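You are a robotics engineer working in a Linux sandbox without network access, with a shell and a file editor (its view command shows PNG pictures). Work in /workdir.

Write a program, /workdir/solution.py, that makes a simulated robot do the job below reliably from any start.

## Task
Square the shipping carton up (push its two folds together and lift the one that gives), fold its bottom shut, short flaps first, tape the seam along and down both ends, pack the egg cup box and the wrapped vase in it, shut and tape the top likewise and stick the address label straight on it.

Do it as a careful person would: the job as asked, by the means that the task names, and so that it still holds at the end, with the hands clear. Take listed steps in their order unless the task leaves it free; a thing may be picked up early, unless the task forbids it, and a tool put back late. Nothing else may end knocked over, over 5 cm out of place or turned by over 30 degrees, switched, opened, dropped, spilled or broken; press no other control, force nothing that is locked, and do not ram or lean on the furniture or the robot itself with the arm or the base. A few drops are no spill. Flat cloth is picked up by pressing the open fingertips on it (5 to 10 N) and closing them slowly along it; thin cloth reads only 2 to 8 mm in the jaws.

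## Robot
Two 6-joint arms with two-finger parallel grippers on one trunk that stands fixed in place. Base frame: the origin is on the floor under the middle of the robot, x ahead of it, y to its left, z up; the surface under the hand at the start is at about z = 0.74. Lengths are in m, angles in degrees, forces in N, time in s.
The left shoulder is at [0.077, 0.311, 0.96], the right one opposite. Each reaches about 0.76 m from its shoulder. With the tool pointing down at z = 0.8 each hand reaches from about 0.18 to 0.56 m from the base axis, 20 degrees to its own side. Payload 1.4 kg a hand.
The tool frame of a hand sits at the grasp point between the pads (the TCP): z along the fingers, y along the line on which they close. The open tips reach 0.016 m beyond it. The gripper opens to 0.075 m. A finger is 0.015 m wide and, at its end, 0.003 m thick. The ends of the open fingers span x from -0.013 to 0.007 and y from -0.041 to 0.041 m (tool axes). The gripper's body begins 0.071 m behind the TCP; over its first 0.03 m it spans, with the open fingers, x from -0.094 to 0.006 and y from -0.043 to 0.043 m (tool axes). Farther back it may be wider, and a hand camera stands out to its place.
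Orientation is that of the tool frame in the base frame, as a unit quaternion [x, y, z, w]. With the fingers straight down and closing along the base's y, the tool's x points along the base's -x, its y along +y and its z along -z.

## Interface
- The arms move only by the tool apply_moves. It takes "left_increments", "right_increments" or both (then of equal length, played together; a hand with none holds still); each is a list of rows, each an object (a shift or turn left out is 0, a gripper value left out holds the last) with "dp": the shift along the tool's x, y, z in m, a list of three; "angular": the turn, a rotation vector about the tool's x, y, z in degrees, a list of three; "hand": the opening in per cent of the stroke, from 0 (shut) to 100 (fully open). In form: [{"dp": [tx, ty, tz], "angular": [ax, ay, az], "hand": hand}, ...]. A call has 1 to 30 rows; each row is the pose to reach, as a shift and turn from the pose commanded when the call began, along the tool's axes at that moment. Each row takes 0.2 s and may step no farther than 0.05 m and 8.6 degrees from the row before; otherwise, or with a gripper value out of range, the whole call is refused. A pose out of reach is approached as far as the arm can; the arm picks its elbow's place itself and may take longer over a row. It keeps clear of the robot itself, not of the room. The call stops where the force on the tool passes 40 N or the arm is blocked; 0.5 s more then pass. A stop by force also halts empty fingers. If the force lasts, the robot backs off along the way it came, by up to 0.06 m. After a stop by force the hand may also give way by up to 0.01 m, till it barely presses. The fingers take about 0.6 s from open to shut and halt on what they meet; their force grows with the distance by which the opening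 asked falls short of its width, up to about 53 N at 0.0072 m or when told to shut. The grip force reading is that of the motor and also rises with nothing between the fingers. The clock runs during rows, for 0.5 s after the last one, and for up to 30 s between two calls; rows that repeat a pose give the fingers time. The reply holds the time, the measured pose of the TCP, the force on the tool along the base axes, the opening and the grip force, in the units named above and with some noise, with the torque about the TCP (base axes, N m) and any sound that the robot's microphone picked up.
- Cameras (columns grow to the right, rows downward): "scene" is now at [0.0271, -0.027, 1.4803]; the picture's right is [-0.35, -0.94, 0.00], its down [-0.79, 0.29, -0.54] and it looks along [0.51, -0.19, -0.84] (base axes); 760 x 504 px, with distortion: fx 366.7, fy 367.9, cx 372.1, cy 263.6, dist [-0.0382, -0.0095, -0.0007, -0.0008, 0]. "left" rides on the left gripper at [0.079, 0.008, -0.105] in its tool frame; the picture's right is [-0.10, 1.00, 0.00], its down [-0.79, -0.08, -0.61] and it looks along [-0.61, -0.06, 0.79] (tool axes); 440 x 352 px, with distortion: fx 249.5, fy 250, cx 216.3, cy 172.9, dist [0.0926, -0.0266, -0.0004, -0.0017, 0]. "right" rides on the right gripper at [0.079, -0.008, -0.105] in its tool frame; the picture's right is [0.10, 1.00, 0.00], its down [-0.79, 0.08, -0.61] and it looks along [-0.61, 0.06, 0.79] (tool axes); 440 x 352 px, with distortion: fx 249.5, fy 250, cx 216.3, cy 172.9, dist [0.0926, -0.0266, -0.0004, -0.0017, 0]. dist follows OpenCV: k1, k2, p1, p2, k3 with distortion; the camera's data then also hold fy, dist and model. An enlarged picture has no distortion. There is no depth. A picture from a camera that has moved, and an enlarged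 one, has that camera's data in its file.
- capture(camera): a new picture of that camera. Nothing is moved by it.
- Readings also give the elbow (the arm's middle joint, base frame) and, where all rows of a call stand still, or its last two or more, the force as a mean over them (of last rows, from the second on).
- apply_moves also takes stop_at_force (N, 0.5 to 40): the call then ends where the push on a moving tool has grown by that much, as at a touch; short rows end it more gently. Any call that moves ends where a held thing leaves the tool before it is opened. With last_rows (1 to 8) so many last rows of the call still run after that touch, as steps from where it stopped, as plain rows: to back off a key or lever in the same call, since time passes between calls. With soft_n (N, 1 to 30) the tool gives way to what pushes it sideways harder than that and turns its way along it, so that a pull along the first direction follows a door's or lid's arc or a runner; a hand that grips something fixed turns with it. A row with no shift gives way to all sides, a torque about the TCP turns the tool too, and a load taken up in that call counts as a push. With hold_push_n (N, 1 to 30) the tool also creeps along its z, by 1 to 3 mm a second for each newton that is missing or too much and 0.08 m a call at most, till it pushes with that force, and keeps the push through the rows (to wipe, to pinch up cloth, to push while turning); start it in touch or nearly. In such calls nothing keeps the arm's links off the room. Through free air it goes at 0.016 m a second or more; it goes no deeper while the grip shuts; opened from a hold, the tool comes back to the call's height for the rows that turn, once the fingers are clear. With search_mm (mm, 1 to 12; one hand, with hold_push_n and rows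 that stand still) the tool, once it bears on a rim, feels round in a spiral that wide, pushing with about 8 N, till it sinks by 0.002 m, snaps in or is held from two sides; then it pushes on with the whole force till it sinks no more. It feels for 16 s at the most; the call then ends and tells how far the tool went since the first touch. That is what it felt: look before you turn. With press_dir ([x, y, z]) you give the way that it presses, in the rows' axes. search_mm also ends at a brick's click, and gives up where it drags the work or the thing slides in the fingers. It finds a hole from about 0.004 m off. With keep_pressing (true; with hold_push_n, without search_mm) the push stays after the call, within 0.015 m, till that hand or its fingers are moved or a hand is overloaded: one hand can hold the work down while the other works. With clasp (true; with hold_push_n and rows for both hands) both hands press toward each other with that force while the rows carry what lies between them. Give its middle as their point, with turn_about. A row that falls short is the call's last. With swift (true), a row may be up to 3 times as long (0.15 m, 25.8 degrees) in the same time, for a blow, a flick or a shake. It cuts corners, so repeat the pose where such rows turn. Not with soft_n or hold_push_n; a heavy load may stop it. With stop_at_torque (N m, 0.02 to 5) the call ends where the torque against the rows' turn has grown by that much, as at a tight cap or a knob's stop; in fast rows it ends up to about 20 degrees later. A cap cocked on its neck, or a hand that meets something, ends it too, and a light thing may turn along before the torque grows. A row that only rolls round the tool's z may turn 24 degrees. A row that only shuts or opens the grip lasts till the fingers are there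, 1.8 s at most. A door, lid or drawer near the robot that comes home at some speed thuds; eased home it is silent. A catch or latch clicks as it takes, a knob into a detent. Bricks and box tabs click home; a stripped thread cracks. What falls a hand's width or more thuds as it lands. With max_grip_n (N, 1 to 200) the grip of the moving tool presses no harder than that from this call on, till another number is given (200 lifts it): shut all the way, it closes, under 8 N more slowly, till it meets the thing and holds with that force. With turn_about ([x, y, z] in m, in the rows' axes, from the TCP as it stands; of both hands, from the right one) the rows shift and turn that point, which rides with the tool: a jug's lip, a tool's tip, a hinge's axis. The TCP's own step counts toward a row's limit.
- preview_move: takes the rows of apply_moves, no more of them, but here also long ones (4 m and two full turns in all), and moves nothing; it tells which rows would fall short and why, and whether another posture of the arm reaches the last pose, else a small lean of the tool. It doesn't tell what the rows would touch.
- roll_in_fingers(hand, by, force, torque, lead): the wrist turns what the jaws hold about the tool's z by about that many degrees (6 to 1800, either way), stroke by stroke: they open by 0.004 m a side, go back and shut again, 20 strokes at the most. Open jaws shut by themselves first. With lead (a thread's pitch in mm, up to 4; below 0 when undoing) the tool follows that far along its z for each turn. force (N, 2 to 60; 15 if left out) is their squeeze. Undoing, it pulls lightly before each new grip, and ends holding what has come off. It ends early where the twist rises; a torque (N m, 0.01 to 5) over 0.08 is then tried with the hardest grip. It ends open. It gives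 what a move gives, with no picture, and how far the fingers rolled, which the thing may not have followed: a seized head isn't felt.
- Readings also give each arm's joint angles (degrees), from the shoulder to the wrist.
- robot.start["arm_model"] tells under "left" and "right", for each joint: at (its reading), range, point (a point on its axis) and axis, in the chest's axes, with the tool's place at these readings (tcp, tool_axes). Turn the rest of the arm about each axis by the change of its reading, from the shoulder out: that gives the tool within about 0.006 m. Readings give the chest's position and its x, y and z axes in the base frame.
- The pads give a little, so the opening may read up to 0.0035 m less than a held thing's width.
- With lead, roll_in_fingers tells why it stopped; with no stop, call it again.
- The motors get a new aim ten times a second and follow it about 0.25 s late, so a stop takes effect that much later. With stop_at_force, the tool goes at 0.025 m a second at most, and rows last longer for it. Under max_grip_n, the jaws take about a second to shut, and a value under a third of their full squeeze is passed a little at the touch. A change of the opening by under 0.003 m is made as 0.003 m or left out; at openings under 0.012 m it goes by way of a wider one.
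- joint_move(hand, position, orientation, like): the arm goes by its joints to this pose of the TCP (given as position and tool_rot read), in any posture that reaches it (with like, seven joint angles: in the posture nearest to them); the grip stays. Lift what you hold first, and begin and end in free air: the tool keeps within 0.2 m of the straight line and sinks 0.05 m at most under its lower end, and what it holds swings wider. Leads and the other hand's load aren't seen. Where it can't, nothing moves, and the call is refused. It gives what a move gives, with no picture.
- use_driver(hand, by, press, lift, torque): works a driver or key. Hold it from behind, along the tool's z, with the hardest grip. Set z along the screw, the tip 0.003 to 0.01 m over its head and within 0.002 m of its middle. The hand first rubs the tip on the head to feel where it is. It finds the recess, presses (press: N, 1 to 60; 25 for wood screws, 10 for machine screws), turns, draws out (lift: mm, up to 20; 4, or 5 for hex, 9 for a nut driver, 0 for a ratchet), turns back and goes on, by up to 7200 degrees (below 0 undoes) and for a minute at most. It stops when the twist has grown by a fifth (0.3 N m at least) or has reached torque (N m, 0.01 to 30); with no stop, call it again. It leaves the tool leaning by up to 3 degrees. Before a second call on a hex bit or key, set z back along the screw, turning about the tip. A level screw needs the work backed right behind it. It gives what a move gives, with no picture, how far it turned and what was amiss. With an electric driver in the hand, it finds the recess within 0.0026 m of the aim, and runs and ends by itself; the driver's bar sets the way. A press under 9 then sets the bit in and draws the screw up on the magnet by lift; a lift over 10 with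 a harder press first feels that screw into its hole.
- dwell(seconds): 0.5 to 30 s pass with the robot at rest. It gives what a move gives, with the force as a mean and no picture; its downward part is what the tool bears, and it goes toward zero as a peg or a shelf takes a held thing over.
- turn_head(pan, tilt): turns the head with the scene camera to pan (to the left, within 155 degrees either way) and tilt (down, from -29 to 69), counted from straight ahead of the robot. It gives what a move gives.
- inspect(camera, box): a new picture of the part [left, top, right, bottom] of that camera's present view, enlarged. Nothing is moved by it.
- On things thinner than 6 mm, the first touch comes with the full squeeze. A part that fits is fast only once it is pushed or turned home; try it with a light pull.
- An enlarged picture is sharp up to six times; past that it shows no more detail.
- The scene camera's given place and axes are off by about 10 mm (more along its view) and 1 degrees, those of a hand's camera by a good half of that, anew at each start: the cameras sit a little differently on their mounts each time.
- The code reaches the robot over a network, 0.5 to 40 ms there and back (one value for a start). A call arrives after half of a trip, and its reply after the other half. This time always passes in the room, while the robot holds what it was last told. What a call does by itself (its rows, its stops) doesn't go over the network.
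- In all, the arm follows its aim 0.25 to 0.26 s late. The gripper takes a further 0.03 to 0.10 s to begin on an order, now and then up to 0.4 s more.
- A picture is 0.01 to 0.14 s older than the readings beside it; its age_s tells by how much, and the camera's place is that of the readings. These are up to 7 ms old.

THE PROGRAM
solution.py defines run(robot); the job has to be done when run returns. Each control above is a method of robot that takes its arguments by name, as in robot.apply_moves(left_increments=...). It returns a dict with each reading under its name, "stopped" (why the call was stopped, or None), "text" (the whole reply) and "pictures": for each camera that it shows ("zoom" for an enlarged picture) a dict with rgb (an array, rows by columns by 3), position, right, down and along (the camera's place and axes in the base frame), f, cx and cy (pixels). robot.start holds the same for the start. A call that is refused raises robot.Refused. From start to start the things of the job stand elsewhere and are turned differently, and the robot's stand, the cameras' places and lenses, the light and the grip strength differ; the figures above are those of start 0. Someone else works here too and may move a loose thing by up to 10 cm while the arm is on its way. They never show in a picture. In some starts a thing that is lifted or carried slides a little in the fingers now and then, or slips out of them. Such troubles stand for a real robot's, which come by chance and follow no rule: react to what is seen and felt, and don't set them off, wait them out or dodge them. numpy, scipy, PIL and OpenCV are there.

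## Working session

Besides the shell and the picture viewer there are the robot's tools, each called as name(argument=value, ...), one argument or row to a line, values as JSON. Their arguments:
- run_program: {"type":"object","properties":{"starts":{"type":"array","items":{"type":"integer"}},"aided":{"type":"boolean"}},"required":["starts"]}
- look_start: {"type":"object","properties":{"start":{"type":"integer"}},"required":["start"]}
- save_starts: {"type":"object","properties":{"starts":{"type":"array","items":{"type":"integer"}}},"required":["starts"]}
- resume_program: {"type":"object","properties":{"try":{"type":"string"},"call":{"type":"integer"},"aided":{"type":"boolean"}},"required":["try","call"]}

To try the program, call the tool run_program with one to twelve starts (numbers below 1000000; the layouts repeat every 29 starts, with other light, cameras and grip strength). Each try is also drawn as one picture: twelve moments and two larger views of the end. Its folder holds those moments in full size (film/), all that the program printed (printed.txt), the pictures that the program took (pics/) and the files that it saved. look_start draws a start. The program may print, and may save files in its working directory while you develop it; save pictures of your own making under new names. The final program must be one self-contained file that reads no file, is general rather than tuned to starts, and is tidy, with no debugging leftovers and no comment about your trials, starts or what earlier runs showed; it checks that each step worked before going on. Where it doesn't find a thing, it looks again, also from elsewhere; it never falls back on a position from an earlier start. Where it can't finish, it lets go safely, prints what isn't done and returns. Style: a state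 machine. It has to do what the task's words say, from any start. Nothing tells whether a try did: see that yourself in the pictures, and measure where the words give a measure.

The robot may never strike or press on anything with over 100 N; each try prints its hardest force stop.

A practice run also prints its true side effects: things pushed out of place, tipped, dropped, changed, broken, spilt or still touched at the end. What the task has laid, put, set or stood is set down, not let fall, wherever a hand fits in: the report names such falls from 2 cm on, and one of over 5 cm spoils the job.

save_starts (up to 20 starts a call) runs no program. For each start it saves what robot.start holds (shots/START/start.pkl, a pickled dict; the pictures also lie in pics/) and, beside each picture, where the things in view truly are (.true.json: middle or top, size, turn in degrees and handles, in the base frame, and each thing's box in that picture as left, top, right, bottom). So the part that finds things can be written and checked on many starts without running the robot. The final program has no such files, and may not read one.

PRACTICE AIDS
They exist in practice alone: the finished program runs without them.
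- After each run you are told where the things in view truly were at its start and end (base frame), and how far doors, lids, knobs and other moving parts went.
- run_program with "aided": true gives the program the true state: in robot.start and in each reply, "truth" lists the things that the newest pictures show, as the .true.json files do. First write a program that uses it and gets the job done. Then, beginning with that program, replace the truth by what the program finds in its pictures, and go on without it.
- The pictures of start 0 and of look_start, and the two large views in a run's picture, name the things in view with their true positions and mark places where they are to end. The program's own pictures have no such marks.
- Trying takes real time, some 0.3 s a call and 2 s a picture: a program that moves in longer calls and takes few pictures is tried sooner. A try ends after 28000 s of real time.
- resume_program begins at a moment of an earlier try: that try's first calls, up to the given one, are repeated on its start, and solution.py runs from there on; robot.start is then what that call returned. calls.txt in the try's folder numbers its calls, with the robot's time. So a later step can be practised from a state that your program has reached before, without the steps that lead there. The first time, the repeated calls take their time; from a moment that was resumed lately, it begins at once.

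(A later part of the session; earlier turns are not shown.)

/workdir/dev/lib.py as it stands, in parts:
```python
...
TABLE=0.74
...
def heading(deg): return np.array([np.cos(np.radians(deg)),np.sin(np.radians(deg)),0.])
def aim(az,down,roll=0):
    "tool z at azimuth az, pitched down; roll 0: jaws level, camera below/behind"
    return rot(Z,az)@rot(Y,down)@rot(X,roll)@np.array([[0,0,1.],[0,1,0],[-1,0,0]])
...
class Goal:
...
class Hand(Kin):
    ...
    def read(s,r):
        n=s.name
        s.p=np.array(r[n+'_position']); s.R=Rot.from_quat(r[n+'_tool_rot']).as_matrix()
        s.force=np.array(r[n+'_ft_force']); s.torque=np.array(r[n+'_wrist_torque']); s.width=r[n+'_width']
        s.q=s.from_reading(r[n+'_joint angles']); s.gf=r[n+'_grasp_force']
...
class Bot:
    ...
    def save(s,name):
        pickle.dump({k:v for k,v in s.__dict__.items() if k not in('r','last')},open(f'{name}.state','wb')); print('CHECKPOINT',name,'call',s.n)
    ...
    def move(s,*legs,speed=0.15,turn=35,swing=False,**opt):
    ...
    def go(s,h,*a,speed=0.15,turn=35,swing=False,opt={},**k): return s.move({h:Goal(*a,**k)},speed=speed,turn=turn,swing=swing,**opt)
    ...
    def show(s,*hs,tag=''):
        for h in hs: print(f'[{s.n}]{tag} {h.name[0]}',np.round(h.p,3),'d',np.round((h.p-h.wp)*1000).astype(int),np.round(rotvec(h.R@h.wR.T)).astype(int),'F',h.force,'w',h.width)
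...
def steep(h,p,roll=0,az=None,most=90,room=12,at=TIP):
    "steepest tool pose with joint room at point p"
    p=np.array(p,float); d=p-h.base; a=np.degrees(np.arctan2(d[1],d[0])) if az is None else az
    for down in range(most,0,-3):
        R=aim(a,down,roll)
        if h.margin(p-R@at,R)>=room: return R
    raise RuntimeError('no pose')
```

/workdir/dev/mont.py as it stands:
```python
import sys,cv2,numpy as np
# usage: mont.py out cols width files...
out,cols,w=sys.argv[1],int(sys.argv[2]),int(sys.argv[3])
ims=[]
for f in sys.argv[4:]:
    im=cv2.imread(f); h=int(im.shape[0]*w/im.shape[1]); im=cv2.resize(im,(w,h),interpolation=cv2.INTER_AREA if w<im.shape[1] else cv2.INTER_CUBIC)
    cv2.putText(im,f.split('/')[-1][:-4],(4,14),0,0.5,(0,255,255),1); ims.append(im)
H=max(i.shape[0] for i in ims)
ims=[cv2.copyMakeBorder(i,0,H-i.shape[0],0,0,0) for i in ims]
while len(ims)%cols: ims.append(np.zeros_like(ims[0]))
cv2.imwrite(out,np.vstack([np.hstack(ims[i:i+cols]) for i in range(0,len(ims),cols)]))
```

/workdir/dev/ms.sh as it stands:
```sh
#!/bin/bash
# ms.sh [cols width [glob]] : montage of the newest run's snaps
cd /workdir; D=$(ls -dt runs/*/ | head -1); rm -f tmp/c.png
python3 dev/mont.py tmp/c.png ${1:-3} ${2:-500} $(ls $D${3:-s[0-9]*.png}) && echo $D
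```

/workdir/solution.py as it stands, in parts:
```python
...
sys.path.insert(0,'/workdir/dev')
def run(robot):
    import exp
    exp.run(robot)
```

View /workdir/tmp/c.png

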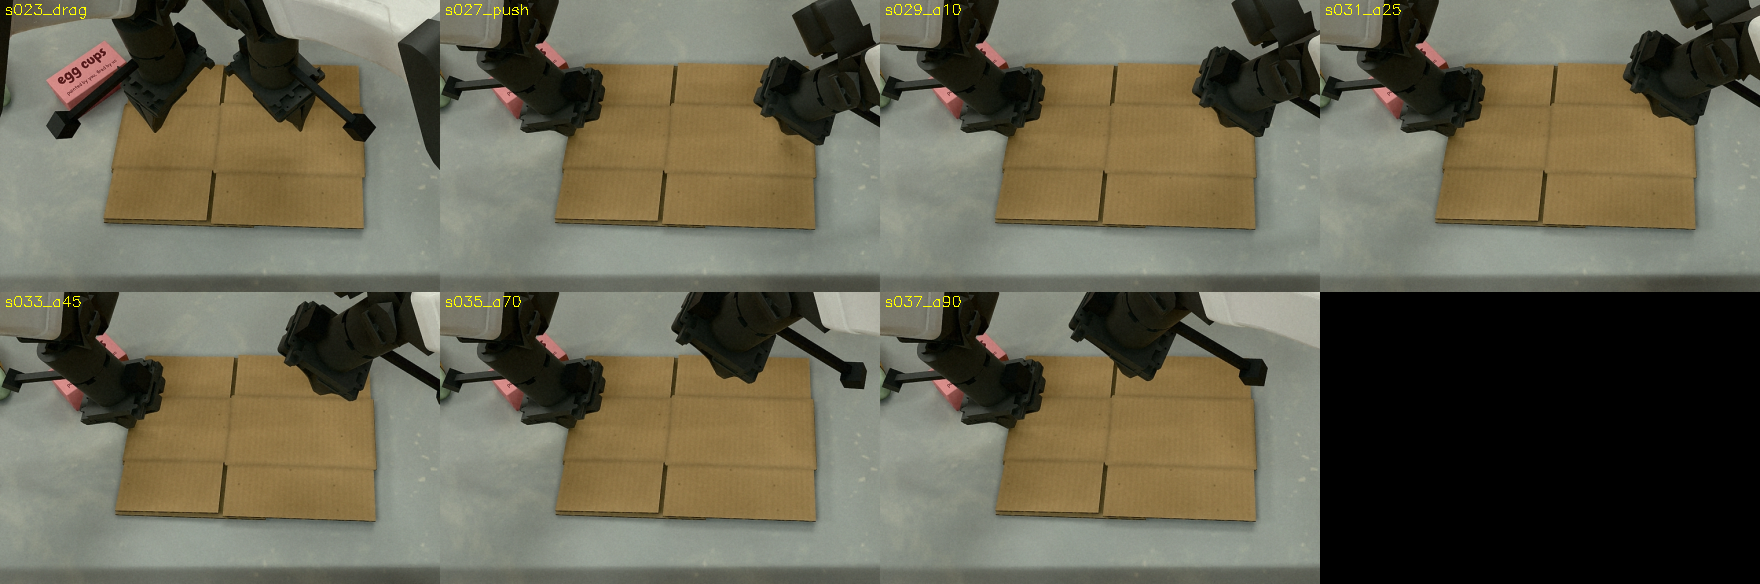

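```bash
cd /workdir
python3 - <<'EOF'
s=open('dev/exp.py').read()
open('dev/steps0.py','w').write(s[:s.index('def run(')])
EOF
cat > dev/exp.py <<'EOF'
from lib import *
from steps0 import *
def run(robot):
    b=Bot(robot,'/workdir/runs/011_start0/dragged.state'); L,R=b.L,b.R
    c,yaw=carton(b); ex=heading(yaw); c[2]=TABLE; c1=c+0.07*ex+0.05*Z
    A=c-0.103*ex; B=c+0.1*ex; C=c+0.243*ex
    ML=steep(L,A+0.05*Z,az=yaw,most=84); MR=aim(75,62,80)
    b.move({L:Goal(A-0.035*ex+0.04*Z,ML,at=TIP),R:Goal(C+0.025*ex+0.04*Z,MR,at=TIP)},swing=True)
    b.move({L:Goal(A-0.035*ex+0.002*Z,at=TIP),R:Goal(C+0.025*ex+0.002*Z,at=TIP)},{L:Goal(at=TIP,push=-2*Z),R:Goal(at=TIP,push=-1.5*Z)},speed=0.04); b.show(L,R)
    b.move({L:Goal(A-0.008*ex+0.002*Z,at=TIP,push=-3*Z+2*ex),R:Goal(C+0.002*Z,at=TIP,push=-2*Z-2*ex)},speed=0.04); b.show(L,R)
    b.move({L:Goal(at=TIP,push=-4*Z+5*ex),R:Goal(at=TIP,push=-1*Z-5*ex)},speed=0.04); b.show(L,R)
    b.snap('push',c1,0.6); b.hsnap('r','right')
    for a,r,f in((10,0.14,5),(25,0.135,3),(45,0.125,2),(70,0.12,1),(90,0.12,1)):
        b.go(R,B+r*(np.cos(np.radians(a))*ex+np.sin(np.radians(a))*Z),at=TIP,push=-f*ex,speed=0.05); b.show(R)
        b.snap('a%d'%a,c1,0.6); print(b.truth['shipping carton left wall']['now'],carton(b))
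    b.save('sq')
    b.go(R,B+0.04*ex+0.12*Z,at=TIP,speed=0.04); b.snap('rel',c1,0.6); print(b.truth['shipping carton left wall']['now'])
EOF
python3 dev/dry.py
```

```text
dry ok
```

resume_program(
  try="011_start0",
  call=23,
  aided=true,
)

```text
start 0: the program ran to its end; ended at 59 s after 18 calls; force stops 0; side effects: pot carton right is still touched; pot carton left is still touched; picture: runs/012_start0/film.png
truly, at the start (base frame, m): shipping carton middle [0.418, -0.008, 0.742], turned -100.0 degrees; egg cup box middle [0.435, 0.176, 0.763], turned -57.0 degrees; shipping carton inside top [0.372, 0.001, 0.813], turned -100.0 degrees; wrapped vase middle [0.605, 0.137, 0.762], turned 7.0 degrees; address label middle [0.317, -0.351, 0.815], turned -76.0 degrees; shipping carton back bottom flap middle [0.305, -0.129, 0.751], turned to 0.0 degrees (shut 90.0, open 0.0); shipping carton back wall middle [0.393, -0.146, 0.751], turned to 178.0 degrees (shut 90.0, open 0.0); shipping carton front bottom flap middle [0.331, 0.008, 0.742], turned to 0.0 degrees (shut 90.0, open 0.0); shipping carton left bottom flap middle [0.34, 0.037, 0.748], turned to 0.0 degrees (shut 90.0, open 0.0); shipping carton back top flap middle [0.48, -0.162, 0.751], turned to 0.0 degrees (shut 90.0, open 0.0); label feeder middle [0.342, -0.344, 0.777], turned -76.0 degrees; shipping carton left wall middle [0.424, 0.022, 0.748], turned to 2.0 degrees (shut 90.0, open 0.0); shipping carton front top flap middle [0.506, -0.024, 0.742], turned to 0.0 degrees (shut 90.0, open 0.0); shipping carton left top flap middle [0.507, 0.006, 0.748], turned to 0.0 degrees (shut 90.0, open 0.0); red tape gun middle [0.593, -0.413, 0.769], turned 114.0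 degrees
truly, at the end (base frame, m): shipping carton middle [0.415, 0.191, 0.767], turned -97.0 degrees; egg cup box middle [0.499, 0.324, 0.763], turned -34.0 degrees; shipping carton inside top [0.37, 0.215, 0.836], turned -97.0 degrees; wrapped vase middle [0.514, 0.459, 0.762], turned 31.0 degrees; address label middle [0.317, -0.351, 0.815], turned -76.0 degrees; shipping carton left wall middle [0.419, 0.221, 0.766], turned to 2.0 degrees (shut 90.0, open 0.0); shipping carton right wall middle [0.394, 0.028, 0.813], turned to 2.0 degrees (shut 90.0, open 0.0); shipping carton left bottom flap middle [0.334, 0.232, 0.765], turned to 0.0 degrees (shut 90.0, open 0.0); shipping carton back wall middle [0.398, 0.059, 0.811], turned to 178.0 degrees (shut 90.0, open 0.0); shipping carton left top flap middle [0.503, 0.21, 0.765], turned to 0.3 degrees (shut 90.0, open 0.0); shipping carton right bottom flap middle [0.31, 0.039, 0.813], turned to 0.0 degrees (shut 90.0, open 0.0); shipping carton front bottom flap middle [0.327, 0.202, 0.767], turned to 0.1 degrees (shut 90.0, open 0.0); shipping carton back top flap middle [0.486, 0.048, 0.811], turned to 0.0 degrees (shut 90.0, open 0.0); shipping carton front top flap middle [0.503, 0.18, 0.767], turned to 0.1 degrees (shut 90.0, open 0.0); shipping carton back bottom flap middle [0.31, 0.07, 0.811], turned to 0.0 degrees (shut 90.0, open 0.0); label feeder middle [0.342, -0.344, 0.777], turned -76.0 degrees
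truly, parts that move: shipping carton back bottom flap turns from 90 (shut) to 0 (open) degrees: 0 at the start, 0 to 0 on the way, 0 at the end; shipping carton back wall turns from 90 (shut) to 0 (open) degrees: 178 at the start, 178 to 178 on the way, 178 at the end; shipping carton front bottom flap turns from 90 (shut) to 0 (open) degrees: 0 at the start, 0 to 0.1 on the way, 0.1 at the end; shipping carton left bottom flap turns from 90 (shut) to 0 (open) degrees: 0 at the start, 0 to 0 on the way, 0 at the end; shipping carton back top flap turns from 90 (shut) to 0 (open) degrees: 0 at the start, 0 to 0 on the way, 0 at the end; shipping carton left wall turns from 90 (shut) to 0 (open) degrees: 2 at the start, 2 to 2 on the way, 2 at the end; shipping carton front top flap turns from 90 (shut) to 0 (open) degrees: 0 at the start, 0 to 0.1 on the way, 0.1 at the end; shipping carton left top flap turns from 90 (shut) to 0 (open) degrees: 0 at the start, -0.1 to 0.3 on the way, 0.3 at the end
[25] l [0.414 0.288 0.756] d [-5  1 -2] [0 0 0] F [-0.3 -0.1  0.8] w 0.0
[25] r [ 0.399 -0.13   0.754] d [-4 -3 -2] [-1  1 -1] F [0.2 0.  1.8] w 0.0
[26] l [0.414 0.261 0.756] d [-4  1 -2] [0 0 0] F [-2.9  2.6  1.2] w 0.0
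[26] r [ 0.406 -0.1    0.757] d [2 3 1] [ 0 -1  0] F [-2.1 -2.1  1.5] w 0.0
[27] l [0.415 0.26  0.756] d [-3  0 -2] [0 0 0] F [-1.9  5.4  1.9] w 0.0
[27] r [ 0.407 -0.098  0.758] d [4 4 2] [ 1 -1  0] F [-2.7 -5.   0.1] w 0.0
[30] r [ 0.402 -0.098  0.775] d [-1 -1 -4] [0 1 0] F [-0.5 -5.  -1. ] w 0.0
2.0 (array([0.414, 0.151, 0.746]), -95.0)
[32] r [ 0.401 -0.095  0.801] d [ -3 -13 -10] [-2  1  0] F [-0.3 -6.  -1. ] w 0.0
2.0 (array([0.413, 0.151, 0.754]), -95.0)
[34] r [ 0.396 -0.083  0.824] d [-10 -35 -19] [-8  3 -1] F [ -0.8 -10.5   0.1] w 0.0
2.0 (array([0.413, 0.159, 0.76 ]), -96.0)
[36] r [ 0.4   -0.059  0.855] d [ -7 -59 -12] [-12   3  -2] F [ -2.9 -14.9   3.5] w 0.0
2.0 (array([0.416, 0.176, 0.769]), -96.0)
[38] r [ 0.397 -0.041  0.856] d [-12 -82 -18] [-17   5  -2] F [ -4.5 -18.9   4.5] w 0.0
2.0 (array([0.416, 0.191, 0.769]), -97.0)
CHECKPOINT sq call 39
2.0
```

```bash
cd /workdir; dev/ms.sh 4 400
```

```text
runs/012_start0/
```

View /workdir/tmp/c.png

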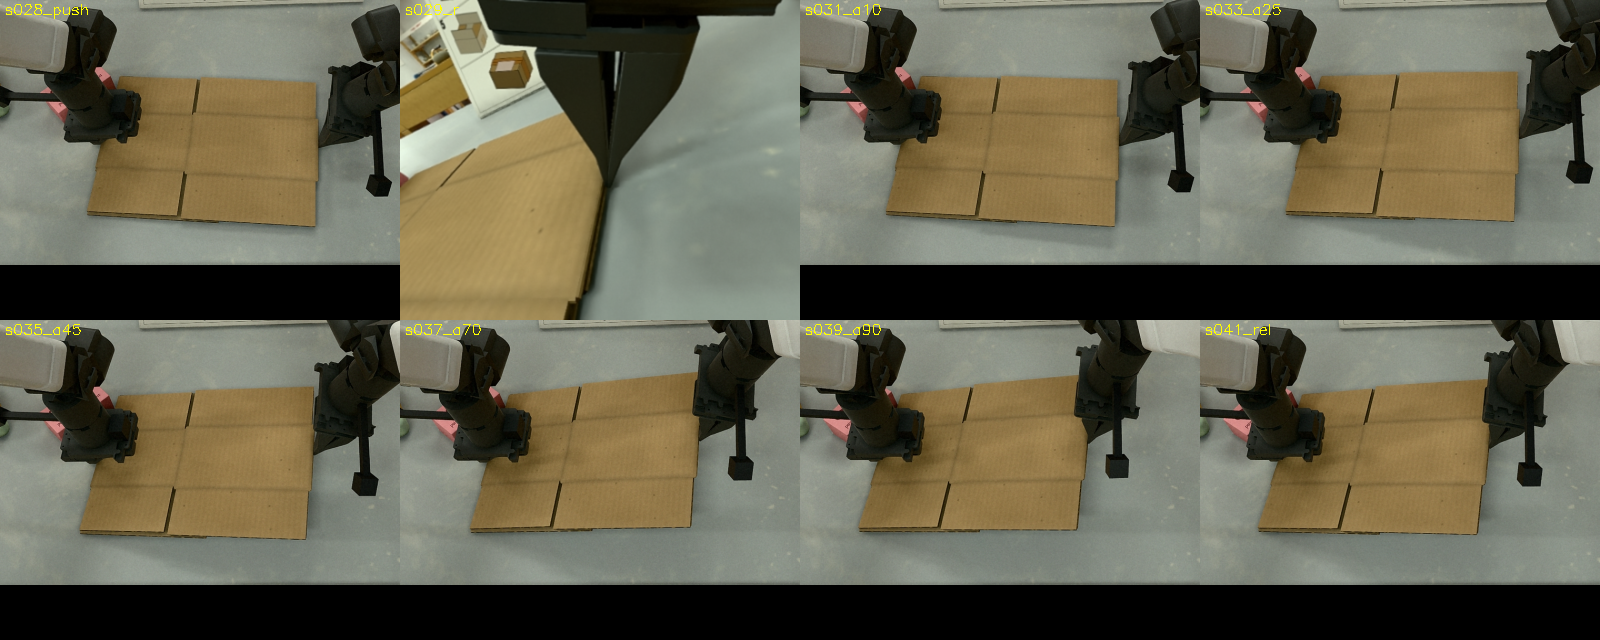

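```bash
cd /workdir; ls dev runs; cat dev/exp.py
```

```text
dev:
__pycache__
dry.py
exp.py
kin.py
lib.py
lib_old.py
mont.py
ms.sh
steps0.py
stiff.py
vis.py

runs:
003_start0
004_start0
005_start0
006_start1
006_start11
006_start14
006_start18
006_start19
006_start2
006_start22
006_start23
006_start26
006_start3
006_start4
006_start8
007_start0
008_start0
009_start0
010_start0
011_start0
012_start0
from lib import *
from steps0 import *
def run(robot):
    b=Bot(robot,'/workdir/runs/011_start0/dragged.state'); L,R=b.L,b.R
    c,yaw=carton(b); ex=heading(yaw); c[2]=TABLE; c1=c+0.07*ex+0.05*Z
    A=c-0.103*ex; B=c+0.1*ex; C=c+0.243*ex
    ML=steep(L,A+0.05*Z,az=yaw,most=84); MR=aim(75,62,80)
    b.move({L:Goal(A-0.035*ex+0.04*Z,ML,at=TIP),R:Goal(C+0.025*ex+0.04*Z,MR,at=TIP)},swing=True)
    b.move({L:Goal(A-0.035*ex+0.002*Z,at=TIP),R:Goal(C+0.025*ex+0.002*Z,at=TIP)},{L:Goal(at=TIP,push=-2*Z),R:Goal(at=TIP,push=-1.5*Z)},speed=0.04); b.show(L,R)
    b.move({L:Goal(A-0.008*ex+0.002*Z,at=TIP,push=-3*Z+2*ex),R:Goal(C+0.002*Z,at=TIP,push=-2*Z-2*ex)},speed=0.04); b.show(L,R)
    b.move({L:Goal(at=TIP,push=-4*Z+5*ex),R:Goal(at=TIP,push=-1*Z-5*ex)},speed=0.04); b.show(L,R)
    b.snap('push',c1,0.6); b.hsnap('r','right')
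    for a,r,f in((10,0.14,5),(25,0.135,3),(45,0.125,2),(70,0.12,1),(90,0.12,1)):
        b.go(R,B+r*(np.cos(np.radians(a))*ex+np.sin(np.radians(a))*Z),at=TIP,push=-f*ex,speed=0.05); b.show(R)
        b.snap('a%d'%a,c1,0.6); print(b.truth['shipping carton left wall']['now'],carton(b))
    b.save('sq')
    b.go(R,B+0.04*ex+0.12*Z,at=TIP,speed=0.04); b.snap('rel',c1,0.6); print(b.truth['shipping carton left wall']['now'])
```

```bash
cd /workdir; cat dev/lib.py; cat dev/steps0.py; cat dev/dry.py; cat dev/ms.sh; cat solution.py
```

```text
import numpy as np, json, pickle, os, time
from scipy.spatial.transform import Rotation as Rot
np.set_printoptions(precision=4,suppress=True,linewidth=170)
X,Y,Z=np.eye(3)
TABLE=0.74
def unit(v):
    v=np.asarray(v,float); return v/np.linalg.norm(v)
def rot(axis,deg):
    a=unit(axis); t=np.radians(deg)
    K=np.array([[0,-a[2],a[1]],[a[2],0,-a[0]],[-a[1],a[0],0]])
    return np.eye(3)+np.sin(t)*K+(1-np.cos(t))*K@K
def rotvec(R): return np.degrees(Rot.from_matrix(R).as_rotvec())
def frame(z,y=None,x=None):
    z=unit(z)
    if y is not None:
        y=unit(np.asarray(y,float)-z*(z@y)); return np.column_stack([np.cross(y,z),y,z])
    x=unit(np.asarray(x,float)-z*(z@x)); return np.column_stack([x,np.cross(z,x),z])
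def heading(deg): return np.array([np.cos(np.radians(deg)),np.sin(np.radians(deg)),0.])
def aim(az,down,roll=0):
    "tool z at azimuth az, pitched down; roll 0: jaws level, camera below/behind"
    return rot(Z,az)@rot(Y,down)@rot(X,roll)@np.array([[0,0,1.],[0,1,0],[-1,0,0]])
def wrap(a): return (a+180)%360-180
LO=np.array([-148,-88,2,-88,2,-118.]); HI=np.array([173,118,175,88,178,118.])
class Kin:
    "q: base yaw (ccw), shoulder, elbow, pitch, wrist yaw (ccw, 0 straight), roll"
    lo=np.array([-140,-88,2,-88,-88,-118.]); hi=np.array([140,118,175,88,88,118.])
    U,F,FO,WL,TL,TO,SO=0.264,0.245,0.06,0.074,0.1664,0.044,0.02
    def __init__(s,hand):
        s.sg=1 if hand=='left' else -1
        s.base=np.array([0.06,0.3*s.sg,0.96])
    def from_reading(s,j):
        return np.array([-s.sg*j[0],j[1],j[3],j[4],s.sg*(j[5]-90),-s.sg*j[6]])
    def chain(s,q):
        R=rot(Z,q[0]); sh=s.base+R@[s.SO,0,0]
        R=R@rot(Y,q[1]); el=sh+R@[0,0,s.U]
        R=R@rot(Y,q[2]-90); w1=el+R@[s.F,0,s.FO]
        R=R@rot(Y,q[3]); w2=w1+R@[s.WL,0,0]; up=R[:,2]
        R=R@rot(Z,q[4])@rot(X,q[5]); p=w2+R@[s.TL,0,-s.TO]
        return p,R@np.array([[0,0,1.],[0,1,0],[-1,0,0]]),(sh,el,w1,w2,up)
    def fk(s,q): return s.chain(q)[:2]
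    def ik(s,p,R):
        w=p-s.TL*R[:,2]-s.TO*R[:,0]-s.base
        q0=np.degrees(np.arctan2(w[1],w[0])); M=rot(Z,-q0)@R
        z=M[:,2]; q4=np.degrees(np.arcsin(np.clip(z[1],-1,1))); pit=np.degrees(np.arctan2(-z[2],z[0]))
        if pit<-120: pit+=360
        y=rot(Z,-q4)@rot(Y,-pit)@M[:,1]; q5=np.degrees(np.arctan2(y[2],y[1]))
        a=np.hypot(w[0],w[1])-s.SO-s.WL*np.cos(np.radians(pit)); b=w[2]+s.WL*np.sin(np.radians(pit))
        d=np.hypot(a,b); f=np.hypot(s.F,s.FO)
        c=(d*d-s.U**2-f*f)/(2*s.U*f)
        if abs(c)>1: return None
        e=np.arccos(c)
        q1=np.degrees(np.arctan2(a,b)-np.arctan2(f*np.sin(e),s.U+f*c)); q2=np.degrees(e+np.arctan2(s.FO,s.F))
        return np.array([q0,q1,q2,pit-(q1+q2-90),q4,q5])
    def margin(s,p,R):
        q=s.ik(p,R)
        if q is None: return -90.
        lo=s.lo.copy(); lo[2]=25
        return float(min((q-lo).min(),(s.hi-q).min()))

STIFF=np.radians([80,80,80,10,10,10.])
FRICTION=np.array([0.3,0.6,1.2,1.0,0.3,0.8])
TCP=np.zeros(3); TIP=np.array([0,0,0.016])
class Goal:
    "tool point `at` to p, tool axes R, pushing there with force push"
    def __init__(s,p=None,R=None,grip=None,push=(0,0,0),at=TCP):
        s.p=None if p is None else np.array(p,float); s.R=R; s.grip=grip; s.push=None if push is None else np.array(push,float); s.at=np.array(at,float)
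class Hand(Kin):
    def __init__(s,name):
        super().__init__(name); s.name=name; s.grip=100.; s.weight=0.; s.com=np.zeros(3); s.way=np.zeros(6); s.bias=np.zeros(6); s.wrench=np.zeros(6)
    def read(s,r):
        n=s.name
        s.p=np.array(r[n+'_position']); s.R=Rot.from_quat(r[n+'_tool_rot']).as_matrix()
        s.force=np.array(r[n+'_ft_force']); s.torque=np.array(r[n+'_wrist_torque']); s.width=r[n+'_width']
        s.q=s.from_reading(r[n+'_joint angles']); s.gf=r[n+'_grasp_force']
    def sync(s):
        s.cp,s.cR=s.p.copy(),s.R.copy(); s.wp,s.wR=s.p.copy(),s.R.copy(); s.wrench=np.zeros(6); s.way=np.zeros(6); s.bias=np.zeros(6)
    def at(s,pt): return s.p+s.R@pt
    def aimed(s,pt): return s.wp+s.wR@pt
    def jac(s,q):
        p,R,(sh,el,w1,w2,up)=s.chain(q); side=rot(Z,q[0])@Y
        ax=np.array([Z,side,side,side,up,R[:,2]]); pt=np.array([s.base,sh,el,w1,w2,w2])
        return np.vstack([np.cross(ax,p-pt).T,ax.T])
    def offset(s,q,R,wrench):
        lift=s.weight*Z
        return s.jac(q).T@(wrench+np.r_[lift,np.cross(R@s.com,lift)])/STIFF
    def felt(s):
        "force and torque that the tool exerts, from how far the joints trail"
        tau=STIFF*(s.ik(s.cp,s.cR)-s.q-FRICTION*s.way-s.offset(s.q,s.R,np.zeros(6)))
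        return np.linalg.solve(s.jac(s.q).T,tau)
def slerp(A,B,t): return Rot.from_rotvec(Rot.from_matrix(B@A.T).as_rotvec()*t).as_matrix()@A
def angle(A,B): return float(np.linalg.norm(rotvec(A@B.T)))
class Bot:
    def __init__(s,robot,state=None):
        s.r=robot; s.L=Hand('left'); s.R=Hand('right'); s.n=0; s.truth={}; s.mem={}
        if state is None:
            s.take(robot.start); s.L.sync(); s.R.sync()
        else:
            s.__dict__.update(pickle.load(open(state,'rb'))); s.take(robot.start)
    def save(s,name):
        pickle.dump({k:v for k,v in s.__dict__.items() if k not in('r','last')},open(f'{name}.state','wb')); print('CHECKPOINT',name,'call',s.n)
    def take(s,r):
        s.last=r
        if 'left_position' in r: s.L.read(r); s.R.read(r); s.t=r['time_s']
        for t in r.get('truth') or []: s.truth[t['name']]=t
        return r
    def call(s,name,**k):
        s.n+=1
        return s.take(getattr(s.r,name)(**k))
    def move(s,*legs,speed=0.15,turn=35,swing=False,**opt):
        "legs: dicts hand -> Goal, played one after the other"
        hands=[h for h in(s.L,s.R) if any(h in leg for leg in legs)]
        rows={h:[] for h in hands}
        for leg in legs:
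            spans={}; n=1
            for h in hands:
                g=leg.get(h) or Goal(push=None)
                R1=h.wR if g.R is None else g.R; a0=h.aimed(g.at); a1=a0 if g.p is None else g.p; p1=a1-R1@g.at
                w1=h.wrench if g.push is None else np.r_[g.push,np.cross(R1@g.at,g.push)]
                q0,q1=h.ik(h.wp,h.wR),h.ik(p1,R1)
                if q1 is None: raise RuntimeError('unreachable %s %s'%(h.name,p1))
                n=max(n,np.linalg.norm(p1-h.wp)/(0.2*speed),np.linalg.norm(a1-a0)/(0.2*speed),angle(R1,h.wR)/(0.2*turn),np.abs(w1-h.wrench)[:3].max()/4)
                if swing: n=max(n,np.abs(q1-q0).max()/(0.2*turn))
                spans[h]=(g,R1,a0,a1,p1,w1,q0,q1)
            n=int(np.ceil(n-1e-6))
            for h,(g,R1,a0,a1,p1,w1,q0,q1) in spans.items():
                last=q0
                for i in range(1,n+1):
                    t=i/n
                    if swing: q=q0+(q1-q0)*t; R=h.fk(q)[1]
                    else:
                        R=slerp(h.wR,R1,t); q=h.ik(a0+(a1-a0)*t-R@g.at,R)
                        if q is None: raise RuntimeError('unreachable on the way %s'%h.name)
                    h.way=np.clip(h.way+(q-last)/0.5,-1,1); last=q
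                    qc=q+h.offset(q,R,h.wrench+(w1-h.wrench)*t)+FRICTION*h.way+h.bias
                    lo=h.lo+1; lo[2]=20
                    if (qc<lo).any() or (qc>h.hi-1).any(): print('!! limit',h.name,np.round(qc))
                    rows[h].append((np.clip(qc,lo,h.hi-1),g.grip))
                h.wp,h.wR,h.wrench=p1,R1,w1
        return s.send(rows,**opt)
    def send(s,rows,**opt):
        hands=list(rows); prev={h:h.ik(h.cp,h.cR) for h in hands}; poses={h:[] for h in hands}
        for i in range(len(rows[hands[0]])):
            k=1
            for h in hands:
                (pa,Ra),(pb,Rb)=h.fk(prev[h]),h.fk(rows[h][i][0])
                k=max(k,int(np.ceil(max(np.linalg.norm(pb-pa)/0.046,angle(Ra,Rb)/8))))
            for h in hands:
                q,grip=rows[h][i]
                poses[h]+=[(*h.fk(prev[h]+(q-prev[h])*j/k),grip) for j in range(1,k+1)]; prev[h]=q
        for i in range(0,len(poses[hands[0]]),30):
            k={}
            for h in hands:
                inc=k[h.name+'_increments']=[]
                for p,R,grip in poses[h][i:i+30]:
                    inc.append({'dp':(h.cR.T@(p-h.cp)).tolist(),'angular':rotvec(h.cR.T@R).tolist()})
                    if grip is not None: inc[-1]['hand']=h.grip=float(grip)
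            r=s.call('apply_moves',**k,**opt)
            for h in hands: h.cp,h.cR=poses[h][i:i+30][-1][:2]
            if r['stopped']:
                print('STOP',r['stopped'])
                for h in hands: h.sync()
                return False
        for h in hands:
            if not h.wrench.any() and not h.weight and 'time_s' in r:
                with open('/workdir/tmp/fric.log','a') as f: f.write(json.dumps([os.getcwd()[-12:],h.name,h.ik(h.cp,h.cR).tolist(),h.q.tolist(),h.way.tolist()])+'\n')
        return True
    def go(s,h,*a,speed=0.15,turn=35,swing=False,opt={},**k): return s.move({h:Goal(*a,**k)},speed=speed,turn=turn,swing=swing,**opt)
    def fly(s,h,*a,**k): return s.go(h,*a,speed=0.22,turn=40,swing=True,**k)
    def jaws(s,h,g,**opt): return s.move({h:Goal(grip=g,push=None)},**opt)
    def settle(s,*hands,n=3,tol=0.003):
        for i in range(n):
            off=[h for h in hands if np.linalg.norm(h.wp-h.p)>tol or angle(h.wR,h.R)>1.5]
            if not off: break
            for h in off: h.bias=h.bias+0.8*(h.ik(h.wp,h.wR)-h.q)
            s.move({h:Goal(push=None) for h in off})
    def pic(s,cam): return s.call('capture',camera=cam)['pictures'][cam]
    def zoom(s,cam,P,size,ref):
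        d=np.array(P)-ref['position']; z=d@ref['along']; H,W=ref['shape']
        u,v=ref['cx']+ref['f']*(d@ref['right'])/z,ref['cy']+ref['f']*(d@ref['down'])/z
        w=min(size*ref['f']/z,W); hh=w*H/W
        u=np.clip(u,w/2,W-w/2); v=np.clip(v,hh/2,H-hh/2)
        return s.call('inspect',camera=cam,box=[int(u-w/2),int(v-hh/2),int(u+w/2),int(v+hh/2)])['pictures']['zoom']
    def head(s,pan,tilt):
        s.call('turn_head',pan=pan,tilt=tilt); p=s.pic('scene'); s.ref={k:v for k,v in p.items() if k!='rgb'}; s.ref['shape']=p['rgb'].shape[:2]; return p
    def look(s,P,size=0.5): return s.zoom('scene',P,size,s.ref)
    def show(s,*hs,tag=''):
        for h in hs: print(f'[{s.n}]{tag} {h.name[0]}',np.round(h.p,3),'d',np.round((h.p-h.wp)*1000).astype(int),np.round(rotvec(h.R@h.wR.T)).astype(int),'F',h.force,'w',h.width)
def _snap(s,name,P,size=0.5):
    import cv2
    p=s.look(P,size); cv2.imwrite(f's{s.n:03d}_{name}.png',p['rgb'][:,:,::-1]); return p
def _hsnap(s,name,cam):
    import cv2
    p=s.pic(cam); cv2.imwrite(f's{s.n:03d}_{name}.png',p['rgb'][::-1,::-1,::-1]); return p
def _tr(s,n):
    t=s.truth.get(n); return None if t is None else {k:t[k] for k in('centre','yaw','tilt','foot_top_z','handles','size') if k in t}
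def _angles(s):
    return ' '.join(n.replace('shipping carton ','').replace(' flap','').replace('bottom','B').replace('top','T')+'=%d'%t['now'] for n,t in sorted(s.truth.items()) if 'now' in t)
Bot.snap=_snap; Bot.hsnap=_hsnap; Bot.tr=_tr; Bot.angles=_angles

def steep(h,p,roll=0,az=None,most=90,room=12,at=TIP):
    "steepest tool pose with joint room at point p"
    p=np.array(p,float); d=p-h.base; a=np.degrees(np.arctan2(d[1],d[0])) if az is None else az
    for down in range(most,0,-3):
        R=aim(a,down,roll)
        if h.margin(p-R@at,R)>=room: return R
    raise RuntimeError('no pose')
from lib import *
def carton(b):
    t=b.truth['shipping carton']; return np.array(t['centre']),t['yaw']
def shift_item(b,name,to,yaw_to):
    L=b.L; t=b.truth[name]; c=np.array(t['centre'])
    def pose(p,yaw):
        best=None
        for lean in range(-50,51,5):
            for sg in(1,-1):
                y=sg*heading(yaw+90); R=frame(rot(y,lean)@-Z,y=y); m=min(L.margin(p,R),L.margin(p+0.08*Z,R))
                if m>10 and (best is None or abs(lean)<best[0]): best=(abs(lean),R)
        return best[1]
    R=pose(c,t['yaw'])
    b.fly(L,c+0.09*Z,R,100); b.go(L,c+0.004*Z); b.show(L); b.jaws(L,0,max_grip_n=20); b.show(L)
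    b.go(L,c+0.08*Z); R2=rot(Z,yaw_to)@R
    b.go(L,np.r_[to,c[2]+0.08],R2); b.go(L,np.r_[to,c[2]+0.002],speed=0.08); b.jaws(L,100,max_grip_n=200); b.go(L,np.r_[to,c[2]+0.09])
import sys; sys.path.insert(0,'/workdir/dev')
from lib import *
import lib, exp, io, contextlib
os.chdir('/workdir/tmp')
class Fake:
    def __init__(s):
        s.start=pickle.load(open('/workdir/shots/0/start.pkl','rb')); s.start['truth']=json.load(open('/workdir/shots/0/pics/000_scene.true.json'))['things']; s.pic=s.start['pictures']['scene']
    def __getattr__(s,name):
        def f(**k):
            return {'stopped':None,'text':'','pictures':{c:s.pic for c in('scene','left','right','zoom')}}
        return f

def send(s,rows,**o):
    for h,r in rows.items():
        ms=[h.margin(*h.fk(q)) for q,_ in r]; i=int(np.argmin(ms))
        f=sys._getframe(1)
        while 'lib.py' in f.f_code.co_filename: f=f.f_back
        if ms[i]<6: print('line',f.f_lineno,h.name,'margin',round(ms[i]),h.fk(r[i][0])[0],np.round(r[i][0]))
        h.cp,h.cR=h.fk(r[-1][0]); h.p,h.R=h.wp.copy(),h.wR.copy(); h.q=h.ik(h.p,h.R)
    return True
Bot.send=send; Bot.show=lambda *a,**k:None; Bot.snap=lambda *a,**k:None; Bot.hsnap=lambda *a,**k:None; Bot.save=lambda *a:None
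_init=Bot.__init__
def init(s,robot,state=None):
    if state: robot.start={}
    _init(s,robot,state)
Bot.__init__=init
lib.print=lambda *a,**k:None; exp.print=lambda *a,**k:None
exp.run(Fake()); print('dry ok')
#!/bin/bash
# ms.sh [cols width [glob]] : montage of the newest run's snaps
cd /workdir; D=$(ls -dt runs/*/ | head -1); rm -f tmp/c.png
python3 dev/mont.py tmp/c.png ${1:-3} ${2:-500} $(ls $D${3:-s[0-9]*.png}) && echo $D
import sys
sys.path.insert(0,'/workdir/dev')
def run(robot):
    import exp
    exp.run(robot)
```

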